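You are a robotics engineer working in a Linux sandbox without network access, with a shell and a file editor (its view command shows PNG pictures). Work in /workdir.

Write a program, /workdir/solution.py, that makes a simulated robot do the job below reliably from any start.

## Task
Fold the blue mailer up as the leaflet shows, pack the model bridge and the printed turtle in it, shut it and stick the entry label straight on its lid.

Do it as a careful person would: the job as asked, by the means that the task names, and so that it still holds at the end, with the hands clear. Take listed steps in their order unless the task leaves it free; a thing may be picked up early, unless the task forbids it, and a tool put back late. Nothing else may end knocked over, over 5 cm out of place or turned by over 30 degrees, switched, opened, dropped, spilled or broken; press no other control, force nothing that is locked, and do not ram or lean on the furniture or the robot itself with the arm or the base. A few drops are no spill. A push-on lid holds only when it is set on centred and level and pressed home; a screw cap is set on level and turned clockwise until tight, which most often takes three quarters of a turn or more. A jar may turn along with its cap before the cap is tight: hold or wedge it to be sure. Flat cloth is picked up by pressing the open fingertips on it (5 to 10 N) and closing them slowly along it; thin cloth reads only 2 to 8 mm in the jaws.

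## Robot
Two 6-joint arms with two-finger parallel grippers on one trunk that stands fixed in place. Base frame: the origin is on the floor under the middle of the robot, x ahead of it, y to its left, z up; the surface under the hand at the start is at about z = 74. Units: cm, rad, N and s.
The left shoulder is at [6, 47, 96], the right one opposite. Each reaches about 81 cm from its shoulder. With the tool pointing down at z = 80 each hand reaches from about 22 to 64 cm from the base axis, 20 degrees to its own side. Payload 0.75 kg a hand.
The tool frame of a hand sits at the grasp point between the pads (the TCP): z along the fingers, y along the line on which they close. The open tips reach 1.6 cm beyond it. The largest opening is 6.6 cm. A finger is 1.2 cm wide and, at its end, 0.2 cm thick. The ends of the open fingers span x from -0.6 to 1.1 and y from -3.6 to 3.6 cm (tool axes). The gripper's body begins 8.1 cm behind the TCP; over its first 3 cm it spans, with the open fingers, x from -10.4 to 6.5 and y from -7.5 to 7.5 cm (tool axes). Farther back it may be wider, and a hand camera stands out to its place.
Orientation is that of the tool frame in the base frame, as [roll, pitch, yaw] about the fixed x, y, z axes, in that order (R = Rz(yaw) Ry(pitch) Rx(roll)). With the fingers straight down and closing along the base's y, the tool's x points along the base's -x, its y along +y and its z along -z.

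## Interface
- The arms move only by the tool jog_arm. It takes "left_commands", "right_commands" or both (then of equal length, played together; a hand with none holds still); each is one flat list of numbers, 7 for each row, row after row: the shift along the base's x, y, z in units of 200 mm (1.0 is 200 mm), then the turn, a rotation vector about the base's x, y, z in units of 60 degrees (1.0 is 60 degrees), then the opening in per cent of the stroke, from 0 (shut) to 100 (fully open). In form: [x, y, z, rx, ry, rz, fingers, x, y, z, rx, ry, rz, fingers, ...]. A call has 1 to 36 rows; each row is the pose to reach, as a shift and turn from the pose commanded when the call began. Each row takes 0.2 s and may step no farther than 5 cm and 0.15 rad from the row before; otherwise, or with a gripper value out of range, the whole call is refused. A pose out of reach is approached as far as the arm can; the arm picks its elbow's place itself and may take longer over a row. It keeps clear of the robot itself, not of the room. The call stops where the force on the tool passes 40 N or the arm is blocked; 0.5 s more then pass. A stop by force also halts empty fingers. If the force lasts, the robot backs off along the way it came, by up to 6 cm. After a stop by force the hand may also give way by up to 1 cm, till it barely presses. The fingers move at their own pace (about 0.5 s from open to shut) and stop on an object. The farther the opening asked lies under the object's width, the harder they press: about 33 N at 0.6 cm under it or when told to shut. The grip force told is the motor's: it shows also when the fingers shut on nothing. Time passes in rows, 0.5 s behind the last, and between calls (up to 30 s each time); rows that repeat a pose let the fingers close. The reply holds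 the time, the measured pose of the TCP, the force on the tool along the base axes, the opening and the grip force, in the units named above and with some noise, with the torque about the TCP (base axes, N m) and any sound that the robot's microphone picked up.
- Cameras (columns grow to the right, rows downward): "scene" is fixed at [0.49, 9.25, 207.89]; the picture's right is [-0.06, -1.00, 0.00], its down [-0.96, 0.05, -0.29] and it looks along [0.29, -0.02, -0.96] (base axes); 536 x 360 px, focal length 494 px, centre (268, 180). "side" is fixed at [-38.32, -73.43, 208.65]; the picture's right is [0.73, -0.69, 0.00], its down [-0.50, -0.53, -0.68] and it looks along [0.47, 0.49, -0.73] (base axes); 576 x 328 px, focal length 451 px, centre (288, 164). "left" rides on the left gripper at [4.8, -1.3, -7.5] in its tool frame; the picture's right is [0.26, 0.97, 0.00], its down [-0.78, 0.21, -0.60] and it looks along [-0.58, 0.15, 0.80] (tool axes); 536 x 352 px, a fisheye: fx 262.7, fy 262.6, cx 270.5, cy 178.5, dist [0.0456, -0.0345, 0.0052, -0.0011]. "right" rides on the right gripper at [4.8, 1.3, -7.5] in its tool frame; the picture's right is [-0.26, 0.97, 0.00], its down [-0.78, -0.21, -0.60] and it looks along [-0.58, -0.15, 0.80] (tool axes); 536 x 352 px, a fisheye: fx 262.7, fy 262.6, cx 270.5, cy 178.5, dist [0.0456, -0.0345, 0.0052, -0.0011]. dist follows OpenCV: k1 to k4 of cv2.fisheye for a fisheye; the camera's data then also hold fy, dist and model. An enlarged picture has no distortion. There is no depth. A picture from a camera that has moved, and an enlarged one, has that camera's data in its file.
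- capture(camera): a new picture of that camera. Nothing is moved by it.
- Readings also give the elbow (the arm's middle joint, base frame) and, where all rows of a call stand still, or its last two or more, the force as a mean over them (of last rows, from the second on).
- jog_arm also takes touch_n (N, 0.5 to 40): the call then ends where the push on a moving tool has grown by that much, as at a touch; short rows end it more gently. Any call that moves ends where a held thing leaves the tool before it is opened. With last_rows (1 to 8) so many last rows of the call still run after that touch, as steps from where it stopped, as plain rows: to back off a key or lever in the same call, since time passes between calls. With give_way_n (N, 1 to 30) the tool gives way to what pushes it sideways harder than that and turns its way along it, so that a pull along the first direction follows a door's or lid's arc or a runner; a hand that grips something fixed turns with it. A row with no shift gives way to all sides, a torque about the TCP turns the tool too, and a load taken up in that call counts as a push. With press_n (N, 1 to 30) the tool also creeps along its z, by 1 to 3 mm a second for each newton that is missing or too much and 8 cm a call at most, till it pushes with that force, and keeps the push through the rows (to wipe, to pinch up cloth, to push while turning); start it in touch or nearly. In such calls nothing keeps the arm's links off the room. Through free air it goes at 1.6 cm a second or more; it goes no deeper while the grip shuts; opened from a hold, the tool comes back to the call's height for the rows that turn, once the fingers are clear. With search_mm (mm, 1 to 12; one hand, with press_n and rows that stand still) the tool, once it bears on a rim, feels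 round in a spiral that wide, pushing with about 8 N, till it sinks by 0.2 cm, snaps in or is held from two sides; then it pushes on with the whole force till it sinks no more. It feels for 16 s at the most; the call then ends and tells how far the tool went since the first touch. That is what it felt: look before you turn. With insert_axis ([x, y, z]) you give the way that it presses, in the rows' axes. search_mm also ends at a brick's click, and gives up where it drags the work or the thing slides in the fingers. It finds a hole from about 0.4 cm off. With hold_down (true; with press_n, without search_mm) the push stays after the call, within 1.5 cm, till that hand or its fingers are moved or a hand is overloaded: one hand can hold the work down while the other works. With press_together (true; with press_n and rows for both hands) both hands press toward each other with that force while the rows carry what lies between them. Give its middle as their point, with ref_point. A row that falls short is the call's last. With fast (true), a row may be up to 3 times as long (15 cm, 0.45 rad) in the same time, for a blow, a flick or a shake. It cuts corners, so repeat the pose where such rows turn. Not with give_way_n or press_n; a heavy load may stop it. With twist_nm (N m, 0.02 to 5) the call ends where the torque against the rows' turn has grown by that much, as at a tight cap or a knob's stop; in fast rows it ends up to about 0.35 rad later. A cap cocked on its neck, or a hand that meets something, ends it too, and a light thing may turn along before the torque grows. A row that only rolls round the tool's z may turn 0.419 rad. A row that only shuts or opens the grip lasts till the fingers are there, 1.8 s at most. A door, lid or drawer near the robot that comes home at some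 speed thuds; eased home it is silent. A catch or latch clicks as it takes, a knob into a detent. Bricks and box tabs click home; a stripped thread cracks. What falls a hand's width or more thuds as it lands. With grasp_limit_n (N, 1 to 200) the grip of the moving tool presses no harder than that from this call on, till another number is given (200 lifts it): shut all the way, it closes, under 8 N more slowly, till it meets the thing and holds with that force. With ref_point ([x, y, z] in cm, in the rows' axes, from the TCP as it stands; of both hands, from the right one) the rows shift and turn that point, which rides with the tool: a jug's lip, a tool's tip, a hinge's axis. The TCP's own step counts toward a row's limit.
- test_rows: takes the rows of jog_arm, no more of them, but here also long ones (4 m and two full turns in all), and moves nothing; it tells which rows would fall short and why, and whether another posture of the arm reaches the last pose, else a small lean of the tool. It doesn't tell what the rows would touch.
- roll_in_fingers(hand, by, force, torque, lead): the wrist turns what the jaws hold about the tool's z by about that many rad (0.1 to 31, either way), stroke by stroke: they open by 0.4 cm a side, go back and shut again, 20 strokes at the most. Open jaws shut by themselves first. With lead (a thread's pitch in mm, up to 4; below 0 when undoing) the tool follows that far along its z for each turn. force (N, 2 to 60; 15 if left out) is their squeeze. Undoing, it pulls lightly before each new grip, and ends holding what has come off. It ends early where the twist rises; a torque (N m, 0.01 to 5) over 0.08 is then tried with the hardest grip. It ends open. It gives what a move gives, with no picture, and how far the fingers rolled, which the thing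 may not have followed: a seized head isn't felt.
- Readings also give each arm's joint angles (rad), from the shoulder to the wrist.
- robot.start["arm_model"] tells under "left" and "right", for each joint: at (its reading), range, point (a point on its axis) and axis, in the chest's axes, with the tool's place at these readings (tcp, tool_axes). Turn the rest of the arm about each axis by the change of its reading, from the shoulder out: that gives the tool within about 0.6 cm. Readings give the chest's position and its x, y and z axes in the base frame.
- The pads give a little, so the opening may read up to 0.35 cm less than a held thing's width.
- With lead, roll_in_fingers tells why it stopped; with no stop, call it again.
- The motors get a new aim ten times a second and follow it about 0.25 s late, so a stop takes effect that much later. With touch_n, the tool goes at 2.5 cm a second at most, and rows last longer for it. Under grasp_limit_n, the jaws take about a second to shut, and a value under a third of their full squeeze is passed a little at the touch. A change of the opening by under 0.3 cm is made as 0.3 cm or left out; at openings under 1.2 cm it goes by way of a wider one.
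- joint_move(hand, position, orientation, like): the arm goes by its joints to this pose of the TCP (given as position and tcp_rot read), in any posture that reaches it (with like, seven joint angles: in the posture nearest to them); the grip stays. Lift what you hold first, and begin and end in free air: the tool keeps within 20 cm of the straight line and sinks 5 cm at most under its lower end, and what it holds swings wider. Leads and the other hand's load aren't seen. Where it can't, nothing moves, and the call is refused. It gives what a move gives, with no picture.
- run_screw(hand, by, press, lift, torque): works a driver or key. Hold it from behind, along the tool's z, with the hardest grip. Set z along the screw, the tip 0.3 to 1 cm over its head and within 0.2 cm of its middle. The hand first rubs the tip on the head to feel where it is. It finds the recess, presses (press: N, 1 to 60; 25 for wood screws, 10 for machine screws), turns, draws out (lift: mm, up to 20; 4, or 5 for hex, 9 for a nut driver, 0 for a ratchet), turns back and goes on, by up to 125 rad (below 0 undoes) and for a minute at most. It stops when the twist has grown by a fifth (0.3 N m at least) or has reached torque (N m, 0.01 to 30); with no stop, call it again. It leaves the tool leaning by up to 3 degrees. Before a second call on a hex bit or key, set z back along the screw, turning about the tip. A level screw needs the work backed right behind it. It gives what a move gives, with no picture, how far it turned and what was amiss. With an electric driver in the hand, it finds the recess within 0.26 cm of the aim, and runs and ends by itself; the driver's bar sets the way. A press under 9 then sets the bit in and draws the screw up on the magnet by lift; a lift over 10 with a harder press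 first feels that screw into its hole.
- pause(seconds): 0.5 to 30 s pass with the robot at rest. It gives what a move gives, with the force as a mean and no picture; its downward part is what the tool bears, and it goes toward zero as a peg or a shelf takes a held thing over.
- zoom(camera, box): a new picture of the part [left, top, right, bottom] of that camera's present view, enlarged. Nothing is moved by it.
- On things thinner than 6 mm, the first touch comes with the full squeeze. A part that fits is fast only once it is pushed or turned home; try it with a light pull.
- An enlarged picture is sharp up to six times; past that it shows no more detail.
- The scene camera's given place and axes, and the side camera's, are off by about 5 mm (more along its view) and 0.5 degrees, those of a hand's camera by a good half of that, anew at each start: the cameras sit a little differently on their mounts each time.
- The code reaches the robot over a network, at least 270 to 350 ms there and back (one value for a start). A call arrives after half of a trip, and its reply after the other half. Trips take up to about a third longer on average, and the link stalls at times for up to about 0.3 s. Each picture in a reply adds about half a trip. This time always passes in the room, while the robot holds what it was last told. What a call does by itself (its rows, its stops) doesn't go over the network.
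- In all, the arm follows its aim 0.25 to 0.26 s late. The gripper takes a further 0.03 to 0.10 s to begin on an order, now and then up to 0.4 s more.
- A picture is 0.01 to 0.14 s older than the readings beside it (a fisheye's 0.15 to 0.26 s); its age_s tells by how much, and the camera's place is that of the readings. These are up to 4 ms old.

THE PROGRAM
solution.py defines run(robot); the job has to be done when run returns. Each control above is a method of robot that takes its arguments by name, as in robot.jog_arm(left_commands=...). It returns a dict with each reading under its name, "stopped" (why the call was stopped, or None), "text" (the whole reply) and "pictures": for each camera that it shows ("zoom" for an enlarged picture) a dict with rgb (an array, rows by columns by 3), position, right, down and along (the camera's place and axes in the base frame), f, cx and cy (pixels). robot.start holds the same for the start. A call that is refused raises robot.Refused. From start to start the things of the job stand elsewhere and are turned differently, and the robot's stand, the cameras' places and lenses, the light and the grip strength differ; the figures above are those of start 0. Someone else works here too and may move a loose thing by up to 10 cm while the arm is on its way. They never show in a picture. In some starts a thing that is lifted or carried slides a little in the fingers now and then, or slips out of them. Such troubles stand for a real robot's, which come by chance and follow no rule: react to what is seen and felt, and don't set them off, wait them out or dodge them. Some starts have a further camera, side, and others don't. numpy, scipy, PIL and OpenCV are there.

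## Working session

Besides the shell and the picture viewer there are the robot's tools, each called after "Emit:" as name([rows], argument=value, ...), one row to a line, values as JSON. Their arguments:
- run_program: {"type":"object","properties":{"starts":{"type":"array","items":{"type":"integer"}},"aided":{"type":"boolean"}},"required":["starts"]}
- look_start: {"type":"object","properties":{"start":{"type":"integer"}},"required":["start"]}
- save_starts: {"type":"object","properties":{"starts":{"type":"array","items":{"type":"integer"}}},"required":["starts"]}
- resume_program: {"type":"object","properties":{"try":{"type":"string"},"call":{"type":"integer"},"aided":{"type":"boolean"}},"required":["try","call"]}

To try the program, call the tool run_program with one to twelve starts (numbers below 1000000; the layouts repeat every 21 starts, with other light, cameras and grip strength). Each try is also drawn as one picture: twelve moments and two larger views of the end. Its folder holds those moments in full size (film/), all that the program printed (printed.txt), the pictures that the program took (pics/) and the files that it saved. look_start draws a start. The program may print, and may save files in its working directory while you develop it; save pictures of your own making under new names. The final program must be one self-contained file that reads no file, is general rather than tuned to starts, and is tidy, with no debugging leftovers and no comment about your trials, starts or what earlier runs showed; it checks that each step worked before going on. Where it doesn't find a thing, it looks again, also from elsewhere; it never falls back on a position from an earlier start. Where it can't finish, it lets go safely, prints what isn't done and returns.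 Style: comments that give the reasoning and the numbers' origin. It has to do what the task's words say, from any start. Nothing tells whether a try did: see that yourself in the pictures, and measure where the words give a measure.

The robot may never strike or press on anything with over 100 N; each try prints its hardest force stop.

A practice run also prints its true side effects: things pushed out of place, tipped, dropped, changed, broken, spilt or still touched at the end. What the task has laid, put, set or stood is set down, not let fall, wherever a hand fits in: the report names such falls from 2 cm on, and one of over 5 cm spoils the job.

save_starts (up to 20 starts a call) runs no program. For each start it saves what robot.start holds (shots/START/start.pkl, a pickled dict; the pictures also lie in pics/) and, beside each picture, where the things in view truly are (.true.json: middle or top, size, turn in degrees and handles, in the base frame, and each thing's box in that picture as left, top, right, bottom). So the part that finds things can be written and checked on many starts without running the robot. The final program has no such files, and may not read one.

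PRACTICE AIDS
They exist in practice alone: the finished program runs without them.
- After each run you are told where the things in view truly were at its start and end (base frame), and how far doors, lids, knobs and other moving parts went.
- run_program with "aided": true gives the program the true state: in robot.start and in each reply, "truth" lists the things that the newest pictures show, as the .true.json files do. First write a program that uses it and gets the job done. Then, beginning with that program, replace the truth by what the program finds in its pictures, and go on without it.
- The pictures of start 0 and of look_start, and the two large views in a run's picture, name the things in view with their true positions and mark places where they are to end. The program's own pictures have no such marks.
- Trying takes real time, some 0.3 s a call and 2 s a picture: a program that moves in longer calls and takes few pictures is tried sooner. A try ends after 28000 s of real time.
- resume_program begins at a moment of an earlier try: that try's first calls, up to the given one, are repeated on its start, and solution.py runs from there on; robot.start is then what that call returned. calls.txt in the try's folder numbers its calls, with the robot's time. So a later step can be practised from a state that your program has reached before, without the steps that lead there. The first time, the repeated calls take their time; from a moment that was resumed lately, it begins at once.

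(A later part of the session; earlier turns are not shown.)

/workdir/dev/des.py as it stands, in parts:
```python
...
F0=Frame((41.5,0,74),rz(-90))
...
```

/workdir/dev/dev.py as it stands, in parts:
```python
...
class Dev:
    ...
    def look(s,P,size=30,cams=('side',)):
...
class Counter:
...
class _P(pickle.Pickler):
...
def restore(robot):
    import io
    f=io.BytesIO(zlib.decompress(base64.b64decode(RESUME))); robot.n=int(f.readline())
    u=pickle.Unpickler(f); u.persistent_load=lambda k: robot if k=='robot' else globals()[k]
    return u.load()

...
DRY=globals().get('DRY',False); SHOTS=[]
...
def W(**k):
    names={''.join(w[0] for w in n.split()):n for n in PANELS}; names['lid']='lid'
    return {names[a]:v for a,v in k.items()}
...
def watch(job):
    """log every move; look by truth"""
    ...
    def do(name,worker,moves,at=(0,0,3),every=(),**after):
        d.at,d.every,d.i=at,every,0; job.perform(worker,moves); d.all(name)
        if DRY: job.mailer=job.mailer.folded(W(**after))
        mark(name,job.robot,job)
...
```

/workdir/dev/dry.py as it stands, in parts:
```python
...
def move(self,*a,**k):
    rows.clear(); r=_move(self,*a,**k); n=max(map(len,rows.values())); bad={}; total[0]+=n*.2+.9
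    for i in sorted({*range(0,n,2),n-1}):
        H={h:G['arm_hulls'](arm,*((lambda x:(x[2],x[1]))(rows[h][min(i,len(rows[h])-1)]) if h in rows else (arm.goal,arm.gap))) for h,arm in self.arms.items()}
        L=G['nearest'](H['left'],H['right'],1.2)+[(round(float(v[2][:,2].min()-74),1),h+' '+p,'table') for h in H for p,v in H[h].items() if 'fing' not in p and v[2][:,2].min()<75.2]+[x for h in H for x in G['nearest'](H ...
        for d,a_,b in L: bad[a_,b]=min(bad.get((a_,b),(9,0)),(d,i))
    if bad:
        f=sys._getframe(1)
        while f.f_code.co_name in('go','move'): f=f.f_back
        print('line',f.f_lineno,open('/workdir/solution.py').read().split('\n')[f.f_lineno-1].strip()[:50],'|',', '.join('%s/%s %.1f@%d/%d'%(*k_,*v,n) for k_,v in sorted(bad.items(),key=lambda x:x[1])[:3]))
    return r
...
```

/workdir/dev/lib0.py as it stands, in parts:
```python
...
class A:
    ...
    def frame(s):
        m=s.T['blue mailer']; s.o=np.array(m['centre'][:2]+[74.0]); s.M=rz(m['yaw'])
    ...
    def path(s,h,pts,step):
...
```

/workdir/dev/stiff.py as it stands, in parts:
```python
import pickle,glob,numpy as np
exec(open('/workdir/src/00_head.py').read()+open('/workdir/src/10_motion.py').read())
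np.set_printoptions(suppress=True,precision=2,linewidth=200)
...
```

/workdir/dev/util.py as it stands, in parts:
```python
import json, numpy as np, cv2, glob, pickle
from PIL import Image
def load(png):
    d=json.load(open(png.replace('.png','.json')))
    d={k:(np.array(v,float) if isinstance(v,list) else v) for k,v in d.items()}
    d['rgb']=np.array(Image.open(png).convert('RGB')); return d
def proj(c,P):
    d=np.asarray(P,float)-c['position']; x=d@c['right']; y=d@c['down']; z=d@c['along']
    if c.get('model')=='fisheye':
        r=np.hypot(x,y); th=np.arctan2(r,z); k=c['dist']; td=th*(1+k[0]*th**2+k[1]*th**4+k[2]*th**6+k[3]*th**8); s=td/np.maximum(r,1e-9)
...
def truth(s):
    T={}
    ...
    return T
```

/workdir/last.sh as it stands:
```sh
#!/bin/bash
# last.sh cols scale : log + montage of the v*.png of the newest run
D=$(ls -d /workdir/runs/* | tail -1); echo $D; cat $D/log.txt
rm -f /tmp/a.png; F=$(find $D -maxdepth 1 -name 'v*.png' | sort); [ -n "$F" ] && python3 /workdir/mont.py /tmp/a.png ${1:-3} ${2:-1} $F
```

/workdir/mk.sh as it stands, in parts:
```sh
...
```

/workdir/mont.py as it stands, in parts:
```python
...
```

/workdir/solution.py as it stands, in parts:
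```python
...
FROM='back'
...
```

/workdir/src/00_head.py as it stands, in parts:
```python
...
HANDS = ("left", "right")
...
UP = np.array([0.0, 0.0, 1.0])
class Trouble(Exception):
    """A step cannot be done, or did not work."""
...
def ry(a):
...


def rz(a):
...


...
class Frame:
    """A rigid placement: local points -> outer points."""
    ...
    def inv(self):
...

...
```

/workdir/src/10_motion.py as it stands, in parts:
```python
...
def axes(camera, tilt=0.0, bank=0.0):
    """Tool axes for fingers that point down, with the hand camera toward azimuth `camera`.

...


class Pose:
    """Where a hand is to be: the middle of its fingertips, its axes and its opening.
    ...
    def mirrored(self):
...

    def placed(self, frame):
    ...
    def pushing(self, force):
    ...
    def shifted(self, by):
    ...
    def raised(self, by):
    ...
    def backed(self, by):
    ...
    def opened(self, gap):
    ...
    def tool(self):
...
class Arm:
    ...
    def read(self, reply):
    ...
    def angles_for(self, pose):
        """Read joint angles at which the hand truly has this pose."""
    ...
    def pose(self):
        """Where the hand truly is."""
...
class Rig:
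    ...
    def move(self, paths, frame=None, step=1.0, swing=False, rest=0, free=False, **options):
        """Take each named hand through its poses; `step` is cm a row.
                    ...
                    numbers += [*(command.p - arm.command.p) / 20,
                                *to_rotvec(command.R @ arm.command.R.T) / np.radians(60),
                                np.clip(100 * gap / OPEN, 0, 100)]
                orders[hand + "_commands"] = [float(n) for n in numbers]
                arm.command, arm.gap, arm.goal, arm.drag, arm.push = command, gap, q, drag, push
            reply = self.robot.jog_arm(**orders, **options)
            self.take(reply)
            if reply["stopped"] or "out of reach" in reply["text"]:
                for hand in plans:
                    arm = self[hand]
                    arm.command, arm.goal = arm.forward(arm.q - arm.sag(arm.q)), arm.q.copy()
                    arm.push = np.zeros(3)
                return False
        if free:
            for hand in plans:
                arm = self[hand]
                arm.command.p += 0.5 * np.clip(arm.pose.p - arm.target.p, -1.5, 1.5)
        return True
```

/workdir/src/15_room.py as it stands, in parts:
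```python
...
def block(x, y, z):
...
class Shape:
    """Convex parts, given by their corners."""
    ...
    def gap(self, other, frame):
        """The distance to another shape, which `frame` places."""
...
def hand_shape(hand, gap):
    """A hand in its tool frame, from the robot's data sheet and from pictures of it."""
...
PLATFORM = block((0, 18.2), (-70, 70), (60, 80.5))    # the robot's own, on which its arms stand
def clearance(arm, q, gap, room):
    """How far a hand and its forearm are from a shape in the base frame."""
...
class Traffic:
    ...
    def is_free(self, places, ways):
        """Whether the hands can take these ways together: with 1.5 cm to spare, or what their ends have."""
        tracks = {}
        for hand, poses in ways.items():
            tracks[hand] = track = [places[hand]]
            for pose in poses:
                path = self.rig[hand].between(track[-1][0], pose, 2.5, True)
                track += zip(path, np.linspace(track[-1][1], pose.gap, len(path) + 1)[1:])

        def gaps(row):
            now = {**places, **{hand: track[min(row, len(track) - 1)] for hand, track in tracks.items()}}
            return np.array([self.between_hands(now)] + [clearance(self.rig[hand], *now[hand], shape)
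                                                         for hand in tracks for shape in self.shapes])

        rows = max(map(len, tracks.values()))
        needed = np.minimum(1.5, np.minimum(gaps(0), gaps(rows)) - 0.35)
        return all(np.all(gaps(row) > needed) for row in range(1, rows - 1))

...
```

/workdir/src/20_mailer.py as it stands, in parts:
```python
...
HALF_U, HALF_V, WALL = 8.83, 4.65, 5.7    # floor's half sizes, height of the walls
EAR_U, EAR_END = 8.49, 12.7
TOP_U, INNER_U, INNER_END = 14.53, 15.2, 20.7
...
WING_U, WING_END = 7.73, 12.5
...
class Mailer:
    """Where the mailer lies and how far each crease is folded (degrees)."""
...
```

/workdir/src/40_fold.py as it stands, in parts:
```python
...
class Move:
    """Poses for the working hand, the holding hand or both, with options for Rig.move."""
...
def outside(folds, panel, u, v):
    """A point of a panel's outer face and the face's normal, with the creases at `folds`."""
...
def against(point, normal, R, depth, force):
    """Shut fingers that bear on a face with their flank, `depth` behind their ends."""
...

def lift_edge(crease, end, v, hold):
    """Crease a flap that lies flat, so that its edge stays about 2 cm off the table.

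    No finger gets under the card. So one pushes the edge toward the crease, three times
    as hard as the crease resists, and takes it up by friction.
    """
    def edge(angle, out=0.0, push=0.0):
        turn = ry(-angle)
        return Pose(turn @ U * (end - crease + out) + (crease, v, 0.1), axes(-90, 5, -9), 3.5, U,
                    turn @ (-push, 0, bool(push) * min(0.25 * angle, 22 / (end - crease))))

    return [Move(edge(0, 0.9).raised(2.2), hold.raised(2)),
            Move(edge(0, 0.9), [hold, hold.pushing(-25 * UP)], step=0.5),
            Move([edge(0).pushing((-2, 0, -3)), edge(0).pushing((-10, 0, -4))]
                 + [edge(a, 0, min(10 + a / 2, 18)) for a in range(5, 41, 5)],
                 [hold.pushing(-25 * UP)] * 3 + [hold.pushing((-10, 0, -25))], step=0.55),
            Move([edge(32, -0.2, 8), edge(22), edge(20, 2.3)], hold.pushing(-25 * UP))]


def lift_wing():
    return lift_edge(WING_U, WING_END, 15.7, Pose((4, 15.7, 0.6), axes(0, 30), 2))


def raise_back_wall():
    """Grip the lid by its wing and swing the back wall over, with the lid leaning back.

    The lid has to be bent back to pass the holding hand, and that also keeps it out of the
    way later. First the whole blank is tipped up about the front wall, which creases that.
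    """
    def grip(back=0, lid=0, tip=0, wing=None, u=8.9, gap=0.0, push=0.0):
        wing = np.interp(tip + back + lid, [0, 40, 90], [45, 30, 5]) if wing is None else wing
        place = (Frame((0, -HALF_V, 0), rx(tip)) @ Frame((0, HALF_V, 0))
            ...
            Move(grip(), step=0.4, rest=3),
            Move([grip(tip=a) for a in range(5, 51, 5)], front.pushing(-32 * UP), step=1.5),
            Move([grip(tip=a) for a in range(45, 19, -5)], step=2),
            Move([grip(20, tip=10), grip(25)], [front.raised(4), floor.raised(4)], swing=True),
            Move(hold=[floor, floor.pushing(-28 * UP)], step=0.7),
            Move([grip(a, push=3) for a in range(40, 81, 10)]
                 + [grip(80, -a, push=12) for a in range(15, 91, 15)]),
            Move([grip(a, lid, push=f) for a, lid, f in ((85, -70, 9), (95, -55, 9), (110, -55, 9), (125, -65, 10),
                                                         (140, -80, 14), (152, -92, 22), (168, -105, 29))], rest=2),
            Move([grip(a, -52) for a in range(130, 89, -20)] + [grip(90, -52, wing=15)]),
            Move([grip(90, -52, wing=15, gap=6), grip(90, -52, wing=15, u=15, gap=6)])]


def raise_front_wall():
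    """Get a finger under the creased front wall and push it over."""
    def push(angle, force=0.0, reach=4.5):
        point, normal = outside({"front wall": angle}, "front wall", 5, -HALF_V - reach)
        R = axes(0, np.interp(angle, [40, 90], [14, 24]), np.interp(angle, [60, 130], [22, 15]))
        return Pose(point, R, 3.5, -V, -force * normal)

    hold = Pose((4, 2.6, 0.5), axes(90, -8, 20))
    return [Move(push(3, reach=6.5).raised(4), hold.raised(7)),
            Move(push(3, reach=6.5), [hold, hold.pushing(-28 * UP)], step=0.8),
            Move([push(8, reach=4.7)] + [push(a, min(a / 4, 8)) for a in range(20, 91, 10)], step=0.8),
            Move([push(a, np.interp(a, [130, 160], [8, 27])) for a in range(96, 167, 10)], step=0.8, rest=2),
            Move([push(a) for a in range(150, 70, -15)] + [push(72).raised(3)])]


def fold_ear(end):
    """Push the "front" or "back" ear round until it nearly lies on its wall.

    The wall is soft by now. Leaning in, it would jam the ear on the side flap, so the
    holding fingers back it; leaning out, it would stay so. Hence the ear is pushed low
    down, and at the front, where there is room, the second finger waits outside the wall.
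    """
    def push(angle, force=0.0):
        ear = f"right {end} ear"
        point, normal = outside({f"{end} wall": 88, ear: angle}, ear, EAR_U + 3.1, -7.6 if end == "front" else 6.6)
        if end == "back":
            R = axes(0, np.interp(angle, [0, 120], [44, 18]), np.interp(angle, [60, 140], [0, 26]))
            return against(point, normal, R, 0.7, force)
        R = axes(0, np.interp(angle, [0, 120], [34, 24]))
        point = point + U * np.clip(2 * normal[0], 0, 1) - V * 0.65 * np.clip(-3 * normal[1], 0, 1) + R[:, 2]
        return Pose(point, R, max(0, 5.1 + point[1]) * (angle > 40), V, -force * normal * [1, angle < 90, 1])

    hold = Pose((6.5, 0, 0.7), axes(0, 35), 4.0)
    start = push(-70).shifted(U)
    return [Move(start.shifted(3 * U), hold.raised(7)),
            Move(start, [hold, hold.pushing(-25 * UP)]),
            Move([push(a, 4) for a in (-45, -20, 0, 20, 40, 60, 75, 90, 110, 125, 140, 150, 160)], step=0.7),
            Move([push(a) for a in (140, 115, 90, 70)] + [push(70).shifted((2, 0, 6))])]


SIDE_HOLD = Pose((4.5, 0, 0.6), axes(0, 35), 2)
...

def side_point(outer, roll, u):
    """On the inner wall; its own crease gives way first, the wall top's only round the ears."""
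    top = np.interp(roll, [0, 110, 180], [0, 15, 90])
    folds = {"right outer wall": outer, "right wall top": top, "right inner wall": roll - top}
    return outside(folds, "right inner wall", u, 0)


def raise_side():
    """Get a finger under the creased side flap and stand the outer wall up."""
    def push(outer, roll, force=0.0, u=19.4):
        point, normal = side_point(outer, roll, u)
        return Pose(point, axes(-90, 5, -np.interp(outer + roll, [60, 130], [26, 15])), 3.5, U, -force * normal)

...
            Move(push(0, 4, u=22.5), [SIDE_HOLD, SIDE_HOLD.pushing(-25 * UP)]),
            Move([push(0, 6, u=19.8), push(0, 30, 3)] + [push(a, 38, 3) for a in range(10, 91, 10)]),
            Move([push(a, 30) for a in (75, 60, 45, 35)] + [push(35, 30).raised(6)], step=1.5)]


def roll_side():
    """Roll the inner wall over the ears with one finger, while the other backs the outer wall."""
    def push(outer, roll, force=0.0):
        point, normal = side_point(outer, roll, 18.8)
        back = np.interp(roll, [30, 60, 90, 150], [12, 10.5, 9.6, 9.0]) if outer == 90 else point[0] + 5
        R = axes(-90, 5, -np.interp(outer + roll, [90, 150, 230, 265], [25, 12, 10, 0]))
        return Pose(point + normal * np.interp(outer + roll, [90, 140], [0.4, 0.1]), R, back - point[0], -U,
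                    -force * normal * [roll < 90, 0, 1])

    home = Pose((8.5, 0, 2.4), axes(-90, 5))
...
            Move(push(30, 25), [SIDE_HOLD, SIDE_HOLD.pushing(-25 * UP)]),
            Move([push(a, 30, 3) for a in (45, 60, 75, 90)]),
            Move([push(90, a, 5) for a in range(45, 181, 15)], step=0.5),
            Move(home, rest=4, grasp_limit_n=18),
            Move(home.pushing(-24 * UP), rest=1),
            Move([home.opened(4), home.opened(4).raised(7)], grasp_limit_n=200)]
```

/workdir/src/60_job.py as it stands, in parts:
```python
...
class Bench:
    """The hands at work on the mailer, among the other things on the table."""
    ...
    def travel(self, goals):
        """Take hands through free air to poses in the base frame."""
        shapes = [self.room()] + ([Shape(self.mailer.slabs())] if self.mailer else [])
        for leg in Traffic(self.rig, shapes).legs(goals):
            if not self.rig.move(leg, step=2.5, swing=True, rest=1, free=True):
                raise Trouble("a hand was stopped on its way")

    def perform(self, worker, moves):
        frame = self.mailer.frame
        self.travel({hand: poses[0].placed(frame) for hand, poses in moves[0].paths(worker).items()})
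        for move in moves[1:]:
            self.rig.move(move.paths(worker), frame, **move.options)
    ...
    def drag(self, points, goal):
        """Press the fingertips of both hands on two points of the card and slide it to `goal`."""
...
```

```bash
cd /workdir
python3 - <<'E'
s=open('src/10_motion.py').read()
s=s.replace('''                for hand in plans:
                    arm = self[hand]
                    arm.command, arm.goal''','''                for hand in HANDS if reply["stopped"] else plans:     # a stop resets both commands
                    arm = self[hand]
                    arm.command, arm.goal''')
open('src/10_motion.py','w').write(s)
s=open('src/60_job.py').read()
s=s.replace('''                raise Trouble("a hand was stopped on its way")
''','''                raise Trouble("a hand was stopped on its way")
        for _ in range(4):
            if all(np.linalg.norm(self.rig[hand].pose.p - goal.p) < 0.4 for hand, goal in goals.items()):
                break
            self.rig.move(goals, rest=1, free=True)
''')
open('src/60_job.py','w').write(s)
s=open('src/40_fold.py').read()
a=s.index('def lift_edge'); b=s.index('def raise_back_wall')
s=s[:a]+'''def lift_edge(crease, end, v, hold):
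    """Crease a flap that lies flat, so that its edge stays about 2 cm off the table.

    No finger gets under the card. So one pushes the edge toward the crease, three times
    as hard as the crease resists, and takes it up by friction. A fresh crease resists
    most at 13 degrees, and a third less once it has given.
    """
    def edge(angle, out=0.0, push=0.0):
        turn, moment = ry(-angle), np.interp(angle, [0, 16, 26], [0, 22, 12]) * bool(push)
        return Pose(turn @ U * (end - crease + out) + (crease, v, 0.1), axes(-90, 5, -9), 3.5, U,
                    turn @ (-push, 0, moment / (end - crease)))

    return [Move(edge(0, 0.9).raised(2.2)),
            Move([edge(0, 0.9), edge(0).pushing((-2, 0, -3))], step=0.5),
            Move([edge(0).pushing((-10, 0, -4))] + [edge(a, 0, min(10 + a / 2, 18)) for a in range(4, 37, 4)],
                 hold.pushing(hold.force - 10 * U), step=0.55),
            Move([edge(30, -0.2, 8), edge(22), edge(20, 2.3)], hold)]


def lift_wing():
    hold = Pose((4, 15.7, 0.6), axes(0, 30), 2, force=-25 * UP)
    first, *rest = lift_edge(WING_U, WING_END, 15.7, hold)
    return [Move(first.work, hold.raised(2)), Move(hold=[hold.raised(0), hold], step=0.5), *rest,
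            Move(hold=hold.raised(2))]


'''+s[b:]
s=s.replace("(152, -92, 22), (168, -105, 29))], rest=2),","(152, -92, 22), (165, -102, 24), (180, -112, 22))], rest=2),")
s=s.replace("Move([grip(90, -52, wing=15, gap=6), grip(90, -52, wing=15, u=15, gap=6)])]","Move([grip(90, -52, wing=15, gap=6), grip(90, -52, wing=15, u=15, gap=6)]),\n            Move(hold=floor.raised(3))]")
a=s.index('def raise_front_wall'); b=s.index('def side_point')
s=s[:a]+'''def raise_front_wall():
    """Get a finger under the creased front wall and push it over as far as its ears let it."""
    def push(angle, force=0.0, reach=4.5):
        point, normal = outside({"front wall": angle}, "front wall", 3, -HALF_V - reach)
        R = axes(0, np.interp(angle, [20, 70], [20, 32]), np.interp(angle, [60, 130], [22, 15]))
        return Pose(point, R, 3.0, -V, -force * normal)

    hold = Pose((0.5, 2.2, 0.6), axes(0, 38))
    return [Move(push(3, reach=6.5).raised(4), hold.raised(7)),
            Move(push(3, reach=6.5), [hold, hold.pushing(-28 * UP)], step=0.8),
            Move([push(8, reach=4.7)] + [push(a, min(a / 4, 6)) for a in range(20, 131, 10)], step=0.8),
            Move([push(a) for a in range(115, 60, -15)] + [push(60).raised(4)]),
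            Move(hold=hold.raised(7), step=2)]


FRONT_GRIP = Pose((1.5, -HALF_V, 1.8), axes(0, 36), force=-12 * UP)


def grip_front_wall():
    """The best hold on the box: it also keeps the front wall upright."""
    above = FRONT_GRIP.opened(5).shifted(-1.2 * V)
    return [Move(hold=above.raised(6.5)),
            Move(hold=[above, FRONT_GRIP.opened(0)], rest=3, grasp_limit_n=200),
            Move(hold=FRONT_GRIP)]


def release_front_wall():
    return [Move(), Move(hold=[FRONT_GRIP.opened(4), FRONT_GRIP.opened(4).raised(6.5)], step=1.5)]


def fold_ear(end):
    """Push the "front" or "back" ear round until it nearly lies on its wall.

    The back wall is soft by now. Leaning in, it would jam its ear on the side flap, and
    leaning out it would stay so: that ear is pushed low down.
    """
    def push(angle, force=0.0):
        ear = f"right {end} ear"
        point, normal = outside({f"{end} wall": 89, ear: angle}, ear, EAR_U + 3.1, -7.6 if end == "front" else 6.6)
        if end == "back":
            R = axes(0, np.interp(angle, [0, 120], [44, 22]), np.interp(angle, [60, 140], [0, 22]))
            return against(point, normal, R, 0.7, force)
        R = axes(0, np.interp(angle, [0, 120], [34, 26]))
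        point = point + U * np.clip(2 * normal[0], 0, 1) - V * 0.65 * np.clip(-3 * normal[1], 0, 1) + R[:, 2]
        return Pose(point, R, max(0, 5.3 + point[1]) * (angle > 40), V, -force * normal * [1, angle < 90, 1])

    first = -20 if end == "front" else -80            # the back wall's fold has bent its ears back
    start = push(first).shifted(0.6 * U)
    return [Move(start.shifted(3.5 * U)),
            Move([start] + [push(a, 4) for a in (*range(first + 20, 121, 20), 135, 150, 160)], step=0.8),
            Move([push(a) for a in (140, 115, 90, 70)] + [push(70).shifted((2, 0, 6))], step=1.5)]


def nudge_back_wall():
    """Stand the back wall upright again, or its ear's corner is in the way of the side wall's top."""
    def push(v):
        return Pose((8.0, v, 2.6), axes(0, 45))

    return [Move(push(7.5).shifted(6 * U)),
            Move([push(7.5), push(5.6).pushing(-5 * V)], step=0.7),
            Move([push(7.5), push(7.5).shifted(6 * U)], step=0.7)]


def lift_side():
    return lift_edge(TOP_U, INNER_END, -2.6, FRONT_GRIP)


'''+s[b:]
s=s.replace('''    return [Move(push(0, 4, u=22.5).raised(3), SIDE_HOLD.raised(2)),
            Move(push(0, 4, u=22.5), [SIDE_HOLD, SIDE_HOLD.pushing(-25 * UP)]),
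            Move([push(0, 6''','''    return [Move(push(0, 4, u=22.5).raised(3)),
            Move([push(0, 4, u=22.5), push(0, 6''')
s=s.replace('''    return [Move(push(30, 25).raised(7), SIDE_HOLD.raised(2)),
            Move(push(30, 25), [SIDE_HOLD, SIDE_HOLD.pushing(-25 * UP)]),
            Move([push(a''','''    return [Move(push(30, 25).raised(7)),
            Move([push(30, 25)] + [push(a''')
s=s.replace("home = Pose((8.5, 0, 2.4)","home = Pose((8.5, 0, 2.8)")
open('src/40_fold.py','w').write(s)
E
cat > dev/e.py <<'E'
def run(robot):
    robot=Counter(robot); job=restore(robot)
    if isinstance(job,Rig):
        rig=job; job=Bench.__new__(Bench); job.robot=robot; job.rig=rig; job.things={'feeder':block((58,72),(-28,-14),(74,81.6))}; job.table_edge=29; job.mailer=Mailer(Frame((36.7,1.5,74),rz(-88)),W(llw=24))
    d=watch(job); d.all(); A=lambda n: job.mailer.folds[n]
    names='wing back front grip fe be nudge lift rise roll'.split(); todo=names[names.index(FROM)+1:]
    if 'back' in todo: d.do('back','left',raise_back_wall(),(-3,4,3),(8,),bw=88,lid=-50,fw=16,lbe=-48,rbe=-48)
    if 'front' in todo:
        G=Frame((41,0,74),rz(-90)); job.drag({'left':(-17,0),'right':(17,0)},G); d.all('dragged')
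        if DRY: job.mailer.frame=G
        d.do('front','left',raise_front_wall(),(0,-2,3),(2,),fw=70)
        if A('front wall')<55: return
    if 'grip' in todo: d.do('grip','right',grip_front_wall(),fw=90)
    if 'fe' in todo: d.do('fe','right',fold_ear('front'),(8,0,3),(1,),rfe=90)
    if 'be' in todo: d.do('be','right',fold_ear('back'),(8,0,3),(1,),rbe=90)
    if min(A('right back ear'),A('right front ear'))<70: return
    if 'nudge' in todo: d.do('nudge','right',nudge_back_wall(),(8,0,3),(1,))
    if 'lift' in todo: d.do('lift','right',lift_side(),(11,0,3),(2,),riw=22)
    if A('right inner wall')+A('right wall top')<12: return
    if 'rise' in todo: d.do('rise','right',raise_side(),(11,0,3),(1,),row=48)
    d.do('roll','right',roll_side(),(11,0,3),(2,3,4),row=90,rwt=90,riw=90)
    d.look(job.mailer.frame((8,0,2)),24,('right',))
E
python3 - <<'E'
s=open('/workdir/dev/dry.py').read()
s=s.replace("while f.f_code.co_name in('go','move'): f=f.f_back","while f.f_code.co_name!='run' and f.f_back: f=f.f_back").replace(".strip()[:50]",".strip()[:32]")
open('/workdir/dev/dry.py','w').write(s)
E
./mk.sh dev/e.py 045:wing && python3 dev/dry.py 12 36.7 1.5 -88
```

```text
resume runs/045_start12 call 48
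line 935 if 'back' in todo: d.do('back',' | carr-1/dummy 1.0@24/25, fing-1/dummy 1.0@24/25
line 935 if 'back' in todo: d.do('back',' | carr-1/dummy 1.0@0/24, fing-1/dummy 1.0@0/24
  File "/workdir/solution.py", line 939, in run
    d.do('front','left',raise_front_wall(),(0,-2,3),(2,),fw=70)
    ~~~~^^^^^^^^^^^^^^^^^^^^^^^^^^^^^^^^^^^^^^^^^^^^^^^^^^^^^^^
  File "/workdir/solution.py", line 922, in do
    d.at,d.every,d.i=at,every,0; job.perform(worker,moves); d.all(name)
                                 ~~~~~~~~~~~^^^^^^^^^^^^^^
 OutOfReach("the left arm's joints do not allow [35.  3. 79.]: [ 0.98  0.55  1.87  0.03  0.1  -0.7 ]")
```

```bash
cd /workdir && sed -i 's/R = axes(0, np.interp(angle, \[20, 70\], \[20, 32\]), np.interp(angle, \[60, 130\], \[22, 15\]))/R = axes(0, np.interp(angle, [40, 110], [15, 30]), np.interp(angle, [50, 100], [22, 5]))/' src/40_fold.py; ./mk.sh dev/e.py 045:wing && python3 dev/dry.py 12 36.7 1.5 -88
```

```text
resume runs/045_start12 call 48
line 935 if 'back' in todo: d.do('back',' | carr-1/dummy 1.0@24/25, fing-1/dummy 1.0@24/25
line 935 if 'back' in todo: d.do('back',' | carr-1/dummy 1.0@0/24, fing-1/dummy 1.0@0/24
line 939 d.do('front','left',raise_front_ | dummy/dummy -0.8@16/17, rail/dummy 1.0@10/17
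line 939 d.do('front','left',raise_front_ | dummy/dummy -0.8@0/14, rail/dummy 0.9@8/14
line 942 if 'fe' in todo: d.do('fe','righ | dummy/fing+1 1.1@0/11
line 942 if 'fe' in todo: d.do('fe','righ | dummy/dummy -1.1@21/22
line 942 if 'fe' in todo: d.do('fe','righ | dummy/dummy -1.1@0/10
line 943 if 'be' in todo: d.do('be','righ | dummy/dummy -1.6@28/29
line 943 if 'be' in todo: d.do('be','righ | dummy/dummy -1.6@0/13
line 948 if 'rise' in todo: d.do('rise',' | dummy/carr+1 0.0@26/27, dummy/fing+1 0.1@26/27, dummy/rail 0.4@26/27
line 948 if 'rise' in todo: d.do('rise',' | dummy/carr+1 0.0@0/14, dummy/fing+1 0.1@0/14, dummy/rail 0.4@0/14
line 949 d.do('roll','right',roll_side(), | dummy/rail 0.2@6/20
line 949 d.do('roll','right',roll_side(), | dummy/rail -0.6@10/13
dry ok 167 s
```

```bash
cd /workdir && cat >> dev/des.py <<'E'
def hh(work,hold):
    """gap between a right worker pose and a (mirrored) holder pose"""
    h=hold.mirrored(); return hand_shape('left',round(h.gap)).gap(hand_shape('right',round(work.gap)),h.tool.inv()@work.tool)
def works(moves): return [p for m in moves for p in m.work]
PL=Shape([PLATFORM])
def okay(poses,hand,F):
    try: return all(clearance(ARM[hand],ARM[hand].angles_for((p if hand=='right' else p.mirrored()).placed(F)),p.gap,PL)>.8 for p in poses)
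    except OutOfReach: return False
def region(work,hold,yaw=-90,xs=range(46,27,-3),ys=range(15,-16,-3)):
    return [''.join('#' if okay(hold,'left',F) and okay(work,'right',F) else '.' for y in ys for F in [Frame((x,y,74),rz(yaw))]) for x in xs]
def regions(**k):
    R={n:region(*v) for n,v in k.items()}; print('   '+' '.join(n.ljust(11) for n in R))
    for i,x in enumerate(range(46,27,-3)): print(x,*[r[i] for r in R.values()])
E
cat > /tmp/s.py <<'E'
import sys; sys.path.insert(0,'/workdir/dev')
from des import *
K={'fe':fold_ear('front'),'be':fold_ear('back'),'nudge':nudge_back_wall(),'lift':lift_side(),'rise':raise_side(),'roll':roll_side()}
for u,t in((1.5,42),(3,38),(3,42),(4,40)):
    h=Pose((u,-HALF_V,1.8),axes(0,t)); print(u,t,{k:round(min(hh(p,h) for p in works(m)),1) for k,m in K.items()})
fw=works(raise_front_wall())
for c,t,b in((0,38,0),(30,38,0),(-30,38,0),(0,38,-10),(20,35,0),(90,0,35)):
    h=Pose((.5,2.2,.6),axes(c,t,b)); print(c,t,b,round(min(hh(p,h) for p in fw),1),okay([h],'left',F0))
regions(**{k:(works(m),[]) for k,m in K.items()},grip=([],[Pose((3,-HALF_V,1.8),axes(0,40))]),grip30=([],[Pose((3,-HALF_V,1.8),axes(0,30))]),fw=(fw,[]))
bw=raise_back_wall(); lw=lift_wing(); holds=lambda M:[p for m in M for p in m.hold]
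regions(bw=(works(bw),holds(bw)),lw=(works(lw),holds(lw)))
E
python3 /tmp/s.py | sed 's/np.float64//g'
```

```text
1.5 42 {'fe': (0.2), 'be': (-0.3), 'nudge': (5.9), 'lift': (8.6), 'rise': (1.2), 'roll': (1.1)}
3 38 {'fe': (0.5), 'be': (-0.0), 'nudge': (6.6), 'lift': (8.9), 'rise': (1.3), 'roll': (1.3)}
3 42 {'fe': (1.3), 'be': (0.9), 'nudge': (7.0), 'lift': (9.7), 'rise': (2.1), 'roll': (2.4)}
4 40 {'fe': (1.6), 'be': (1.4), 'nudge': (7.6), 'lift': (10.0), 'rise': (2.4), 'roll': (2.7)}
0 38 0 -0.7 True
30 38 0 -0.4 True
-30 38 0 -0.9 True
0 38 -10 1.4 True
20 35 0 -1.0 True
90 0 35 1.5 True
   fe          be          nudge       lift        rise        roll        grip        grip30      fw         
46 ########### ...######## ..######### ########### ...######## ...######## ########### ##########. .#########.
43 ########### .########## .########## ########### ..######### ...######## ########### ########### .##########
40 ########### ########.## ########### ########### .########## ..######### ########### ########### ###########
37 ########### #######.... ########### ########### .########## .########## ########### ########### ...........
34 ########### ######..... ########### ########### ########### .########## ########### ########### ...........
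31 ########### ######....# ########### ########### ########### ########### ........... ########### ...........
28 ........... ######..... ########### ########### ########### ########### ........... ########### ...........
   bw          lw         
46 ........... ...........
43 ........... ...........
40 ........... ...........
37 ......##... ....##.....
34 ....####... ...#####...
31 ..#######.. ..#######..
28 ........... .#########.
```

```bash
cd /workdir && sed -i 's/FRONT_GRIP = Pose((1.5, -HALF_V, 1.8), axes(0, 36)/FRONT_GRIP = Pose((3, -HALF_V, 1.8), axes(0, 42)/; s/\[0, 120\], \[44, 22\]/[0, 120], [44, 26]/; s/hold = Pose((0.5, 2.2, 0.6), axes(0, 38))/hold = Pose((0, 2.0, 0.5), axes(90, -3, 36))/' src/40_fold.py; ./mk.sh dev/e.py 045:wing && python3 dev/dry.py 12 36.7 1.5 -88
```

```text
resume runs/045_start12 call 48
line 935 if 'back' in todo: d.do('back',' | carr-1/dummy 1.0@24/25, fing-1/dummy 1.0@24/25
line 935 if 'back' in todo: d.do('back',' | carr-1/dummy 1.0@0/24, fing-1/dummy 1.0@0/24
  File "/workdir/solution.py", line 939, in run
    d.do('front','left',raise_front_wall(),(0,-2,3),(2,),fw=70)
    ~~~~^^^^^^^^^^^^^^^^^^^^^^^^^^^^^^^^^^^^^^^^^^^^^^^^^^^^^^^
  File "/workdir/solution.py", line 922, in do
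    d.at,d.every,d.i=at,every,0; job.perform(worker,moves); d.all(name)
                                 ~~~~~~~~~~~^^^^^^^^^^^^^^
 OutOfReach("the right arm's joints do not allow [43.  0. 74.]: [ 0.76  0.86  1.4   0.87  0.56 -3.01]")
```

```bash
cd /workdir && sed -i 's/hold = Pose((0, 2.0, 0.5), axes(90, -3, 36))/hold = Pose((0, 2.0, 0.5), ry(36) @ axes(70, -3))/' src/40_fold.py; ./mk.sh dev/e.py 045:wing && python3 dev/dry.py 12 36.7 1.5 -88
```

```text
resume runs/045_start12 call 48
line 935 if 'back' in todo: d.do('back',' | carr-1/dummy 1.0@24/25, fing-1/dummy 1.0@24/25
line 935 if 'back' in todo: d.do('back',' | carr-1/dummy 1.0@0/24, fing-1/dummy 1.0@0/24
line 939 d.do('front','left',raise_front_ | dummy/dummy 0.3@6/17, carr+1/rail 1.0@12/17
line 939 d.do('front','left',raise_front_ | carr+1/rail 0.9@6/14, fing+1/rail 1.2@6/14
line 939 d.do('front','left',raise_front_ | dummy/dummy -1.0@9/10
line 941 if 'grip' in todo: d.do('grip',' | dummy/dummy -0.9@0/12
dry ok 173 s
```

```bash
cd /workdir && python3 - <<'E'
s=open('src/40_fold.py').read()
s=s.replace("np.interp(angle, [40, 110], [15, 30]), np.interp(angle, [50, 100], [22, 5])","np.interp(angle, [20, 90], [20, 32]), np.interp(angle, [40, 90], [22, 6])")
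s=s.replace("[push(60).raised(4)]),\n            Move(hold=hold.raised(7), step=2)]","[push(60).raised(3), push(60).shifted((5, 0, 5))]),\n            Move(hold=hold.backed(4), step=2)]")
s=s.replace("return [Move(hold=above.raised(6.5)),","return [Move(Pose((15, -4, 9), axes(0, 30)), above.raised(6.5)),")
open('src/40_fold.py','w').write(s)
s=open('src/15_room.py').read()
s=s.replace("        return all(np.all(gaps(row) > needed) for row in range(1, rows - 1))","        return gaps(rows)[0] > 0.3 and all(np.all(gaps(row) > needed) for row in range(1, rows - 1))")
open('src/15_room.py','w').write(s)
E
./mk.sh dev/e.py 045:wing && python3 dev/dry.py 12 36.7 1.5 -88
```

```text
resume runs/045_start12 call 48
line 935 if 'back' in todo: d.do('back',' | carr-1/dummy 1.0@24/25, fing-1/dummy 1.0@24/25
line 935 if 'back' in todo: d.do('back',' | carr-1/dummy 1.0@0/24, fing-1/dummy 1.0@0/24
line 939 d.do('front','left',raise_front_ | dummy/dummy 0.9@4/18
dry ok 169 s
```

Emit:
resume_program(try="045_start12", call=48, aided=true)

```text
start 12: the program ran to its end; ended at 221 s after 58 calls; force stops 0; side effects: cp box front is still touched; picture: runs/049_start12/film.png
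truly, at the start (base frame, cm): blue mailer middle [38.9, 7.0, 74.1], turned -106.0 degrees; model bridge middle [53.2, 34.7, 74.9], turned 105.0 degrees; blue mailer inside top [39.3, 6.9, 74.3], turned -106.0 degrees; printed turtle middle [43.7, 44.1, 74.8], turned 39.0 degrees; entry label middle [61.0, -20.6, 81.5], turned -99.0 degrees; blue mailer left inner wall middle [43.9, 24.3, 74.1], turned to -0.0 degrees (shut 90.0, open 0.0); blue mailer left wall top middle [43.1, 21.3, 74.1], turned to -0.0 degrees (shut 90.0, open 0.0); blue mailer left front ear middle [34.8, 19.1, 74.1], turned to -0.0 degrees (shut 90.0, open 0.0); blue mailer right front ear middle [28.9, -1.0, 74.1], turned to -0.0 degrees (shut 90.0, open 0.0); blue mailer left outer wall middle [42.2, 18.2, 74.1], turned to -0.0 degrees (shut 90.0, open 0.0); blue mailer right outer wall middle [35.6, -4.2, 74.1], turned to -0.0 degrees (shut 90.0, open 0.0); blue mailer right wall top middle [34.7, -7.3, 74.1], turned to -0.0 degrees (shut 90.0, open 0.0); blue mailer right inner wall middle [33.9, -10.3, 74.1], turned to -0.0 degrees (shut 90.0, open 0.0); blue mailer front wall middle [31.7, 9.1, 74.1], turned to 0.0 degrees (shut 90.0, open 0.0); blue mailer right back ear middle [43.0, -5.1, 74.1], turned to 0.0 degrees (shut 90.0, open 0.0); blue mailer left back ear middle [48.9, 15.0, 74.1], turned to 0.0 degrees (shut 90.0, open 0.0)
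truly, at the end (base frame, cm): blue mailer middle [40.6, 0.1, 74.1], turned -88.0 degrees; model bridge middle [53.2, 34.7, 74.9], turned 105.0 degrees; blue mailer inside top [41.0, 0.1, 74.3], turned -88.0 degrees; printed turtle middle [43.7, 44.1, 74.8], turned 39.0 degrees; entry label middle [61.0, -20.6, 81.5], turned -99.0 degrees; blue mailer front wall middle [35.9, 0.0, 77.0], turned to 89.4 degrees (shut 90.0, open 0.0); blue mailer left front ear middle [35.7, 10.5, 76.8], turned to 0.2 degrees (shut 90.0, open 0.0); blue mailer right back ear middle [47.2, -9.8, 76.6], turned to -38.2 degrees (shut 90.0, open 0.0); blue mailer right front ear middle [38.1, -9.1, 76.9], turned to 72.1 degrees (shut 90.0, open 0.0); blue mailer right lid wing middle [50.3, -9.4, 82.0], turned to 0.9 degrees (shut 90.0, open 0.0); blue mailer right outer wall middle [40.9, -11.6, 74.2], turned to 0.1 degrees (shut 90.0, open 0.0); blue mailer right wall top middle [41.0, -14.8, 74.2], turned to -0.1 degrees (shut 90.0, open 0.0); blue mailer left outer wall middle [40.3, 11.8, 74.2], turned to 0.1 degrees (shut 90.0, open 0.0); blue mailer right inner wall middle [41.1, -17.9, 74.2], turned to 0.1 degrees (shut 90.0, open 0.0); blue mailer back wall middle [45.7, 0.3, 77.0], turned to 80.5 degrees (shut 90.0, open 0.0); blue mailer left wall top middle [40.2, 15.0, 74.2], turned to -0.1 degrees (shut 90.0, open 0.0)
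truly, parts that move: blue mailer left inner wall turns from 90 (shut) to 0 (open) degrees: -0 at the start, -0 to 0.1 on the way, 0.1 at the end; blue mailer left wall top turns from 90 (shut) to 0 (open) degrees: -0 at the start, -0.1 to -0 on the way, -0.1 at the end; blue mailer left front ear turns from 90 (shut) to 0 (open) degrees: -0 at the start, -0 to 0.2 on the way, 0.2 at the end; blue mailer right front ear turns from 90 (shut) to 0 (open) degrees: -0 at the start, -13.8 to 163.5 on the way, 72.1 at the end; blue mailer left outer wall turns from 90 (shut) to 0 (open) degrees: -0 at the start, -0 to 2.2 on the way, 0.1 at the end; blue mailer right outer wall turns from 90 (shut) to 0 (open) degrees: -0 at the start, -0 to 2.3 on the way, 0.1 at the end; blue mailer right wall top turns from 90 (shut) to 0 (open) degrees: -0 at the start, -0.1 to -0 on the way, -0.1 at the end; blue mailer right inner wall turns from 90 (shut) to 0 (open) degrees: -0 at the start, -0 to 0.1 on the way, 0.1 at the end
```

```bash
cd /workdir && ./last.sh 3 1
```

```text
/workdir/runs/049_start12
  S  [36.7, 1.5, 74.2] -88.0 0 llw=24
l [-8.9  0.5  4.8] err [-0.1  0.9  1.2] F [-3 -1 27] g0.4
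  Z 8 [36.5, 1.5, 74.1] -88.0 0 bw=160 fw=14 lbe=-76 llw=16 l=-105 rbe=-72 rlw=13
  S back [36.5, 1.6, 74.1] -87.0 0 bw=84 fw=14 lbe=-40 llw=24 l=-47 rbe=-37 rlw=13
== mark back 70
  S dragged [40.4, 0.1, 74.2] -89.0 0 bw=84 fw=14 lbe=-40 llw=24 l=-47 rbe=-37 rlw=13
l [-3.  -0.4  3.8] err [ 0.3 -0.8  0.4] F [ -9 -14  15] g3.1
  Z 2 [40.5, 0.1, 74.1] -89.0 0 bw=79 fw=118 lbe=-40 llw=24 l=-49 rbe=-37 rfe=-14
  S front [40.5, 0.1, 74.1] -89.0 0 bw=79 fw=63 lbe=-40 llw=24 l=-49 rbe=-37
== mark front 86
  S grip [40.4, -0.1, 74.1] -90.0 0 bw=78 fw=89 lbe=-38 llw=24 l=-49 rbe=-37
== mark grip 92
r [ 5.9 -4.4  2.2] err [0.  0.2 0.1] F [ 5 -3  3] g1.8
  Z 1 [40.5, 0.0, 74.1] -89.0 0 bw=78 fw=90 lbe=-38 rbe=-37 rfe=164
  S fe [40.5, 0.0, 74.1] -89.0 0 bw=78 fw=90 lbe=-38 llw=24 l=-49 rbe=-37 rfe=86
== mark fe 99
r [5.5 3.2 1.5] err [0.3 0.7 0.1] F [ 4 -4  2] g0.0
  Z 1 [40.7, 0.2, 74.1] -88.0 0 bw=81 fw=89 l=-50 rbe=-38 rfe=86
  S be [40.6, 0.1, 74.1] -88.0 0 bw=80 fw=89 lbe=-38 llw=24 l=-50 rbe=-38 rfe=72
== mark be 106
```

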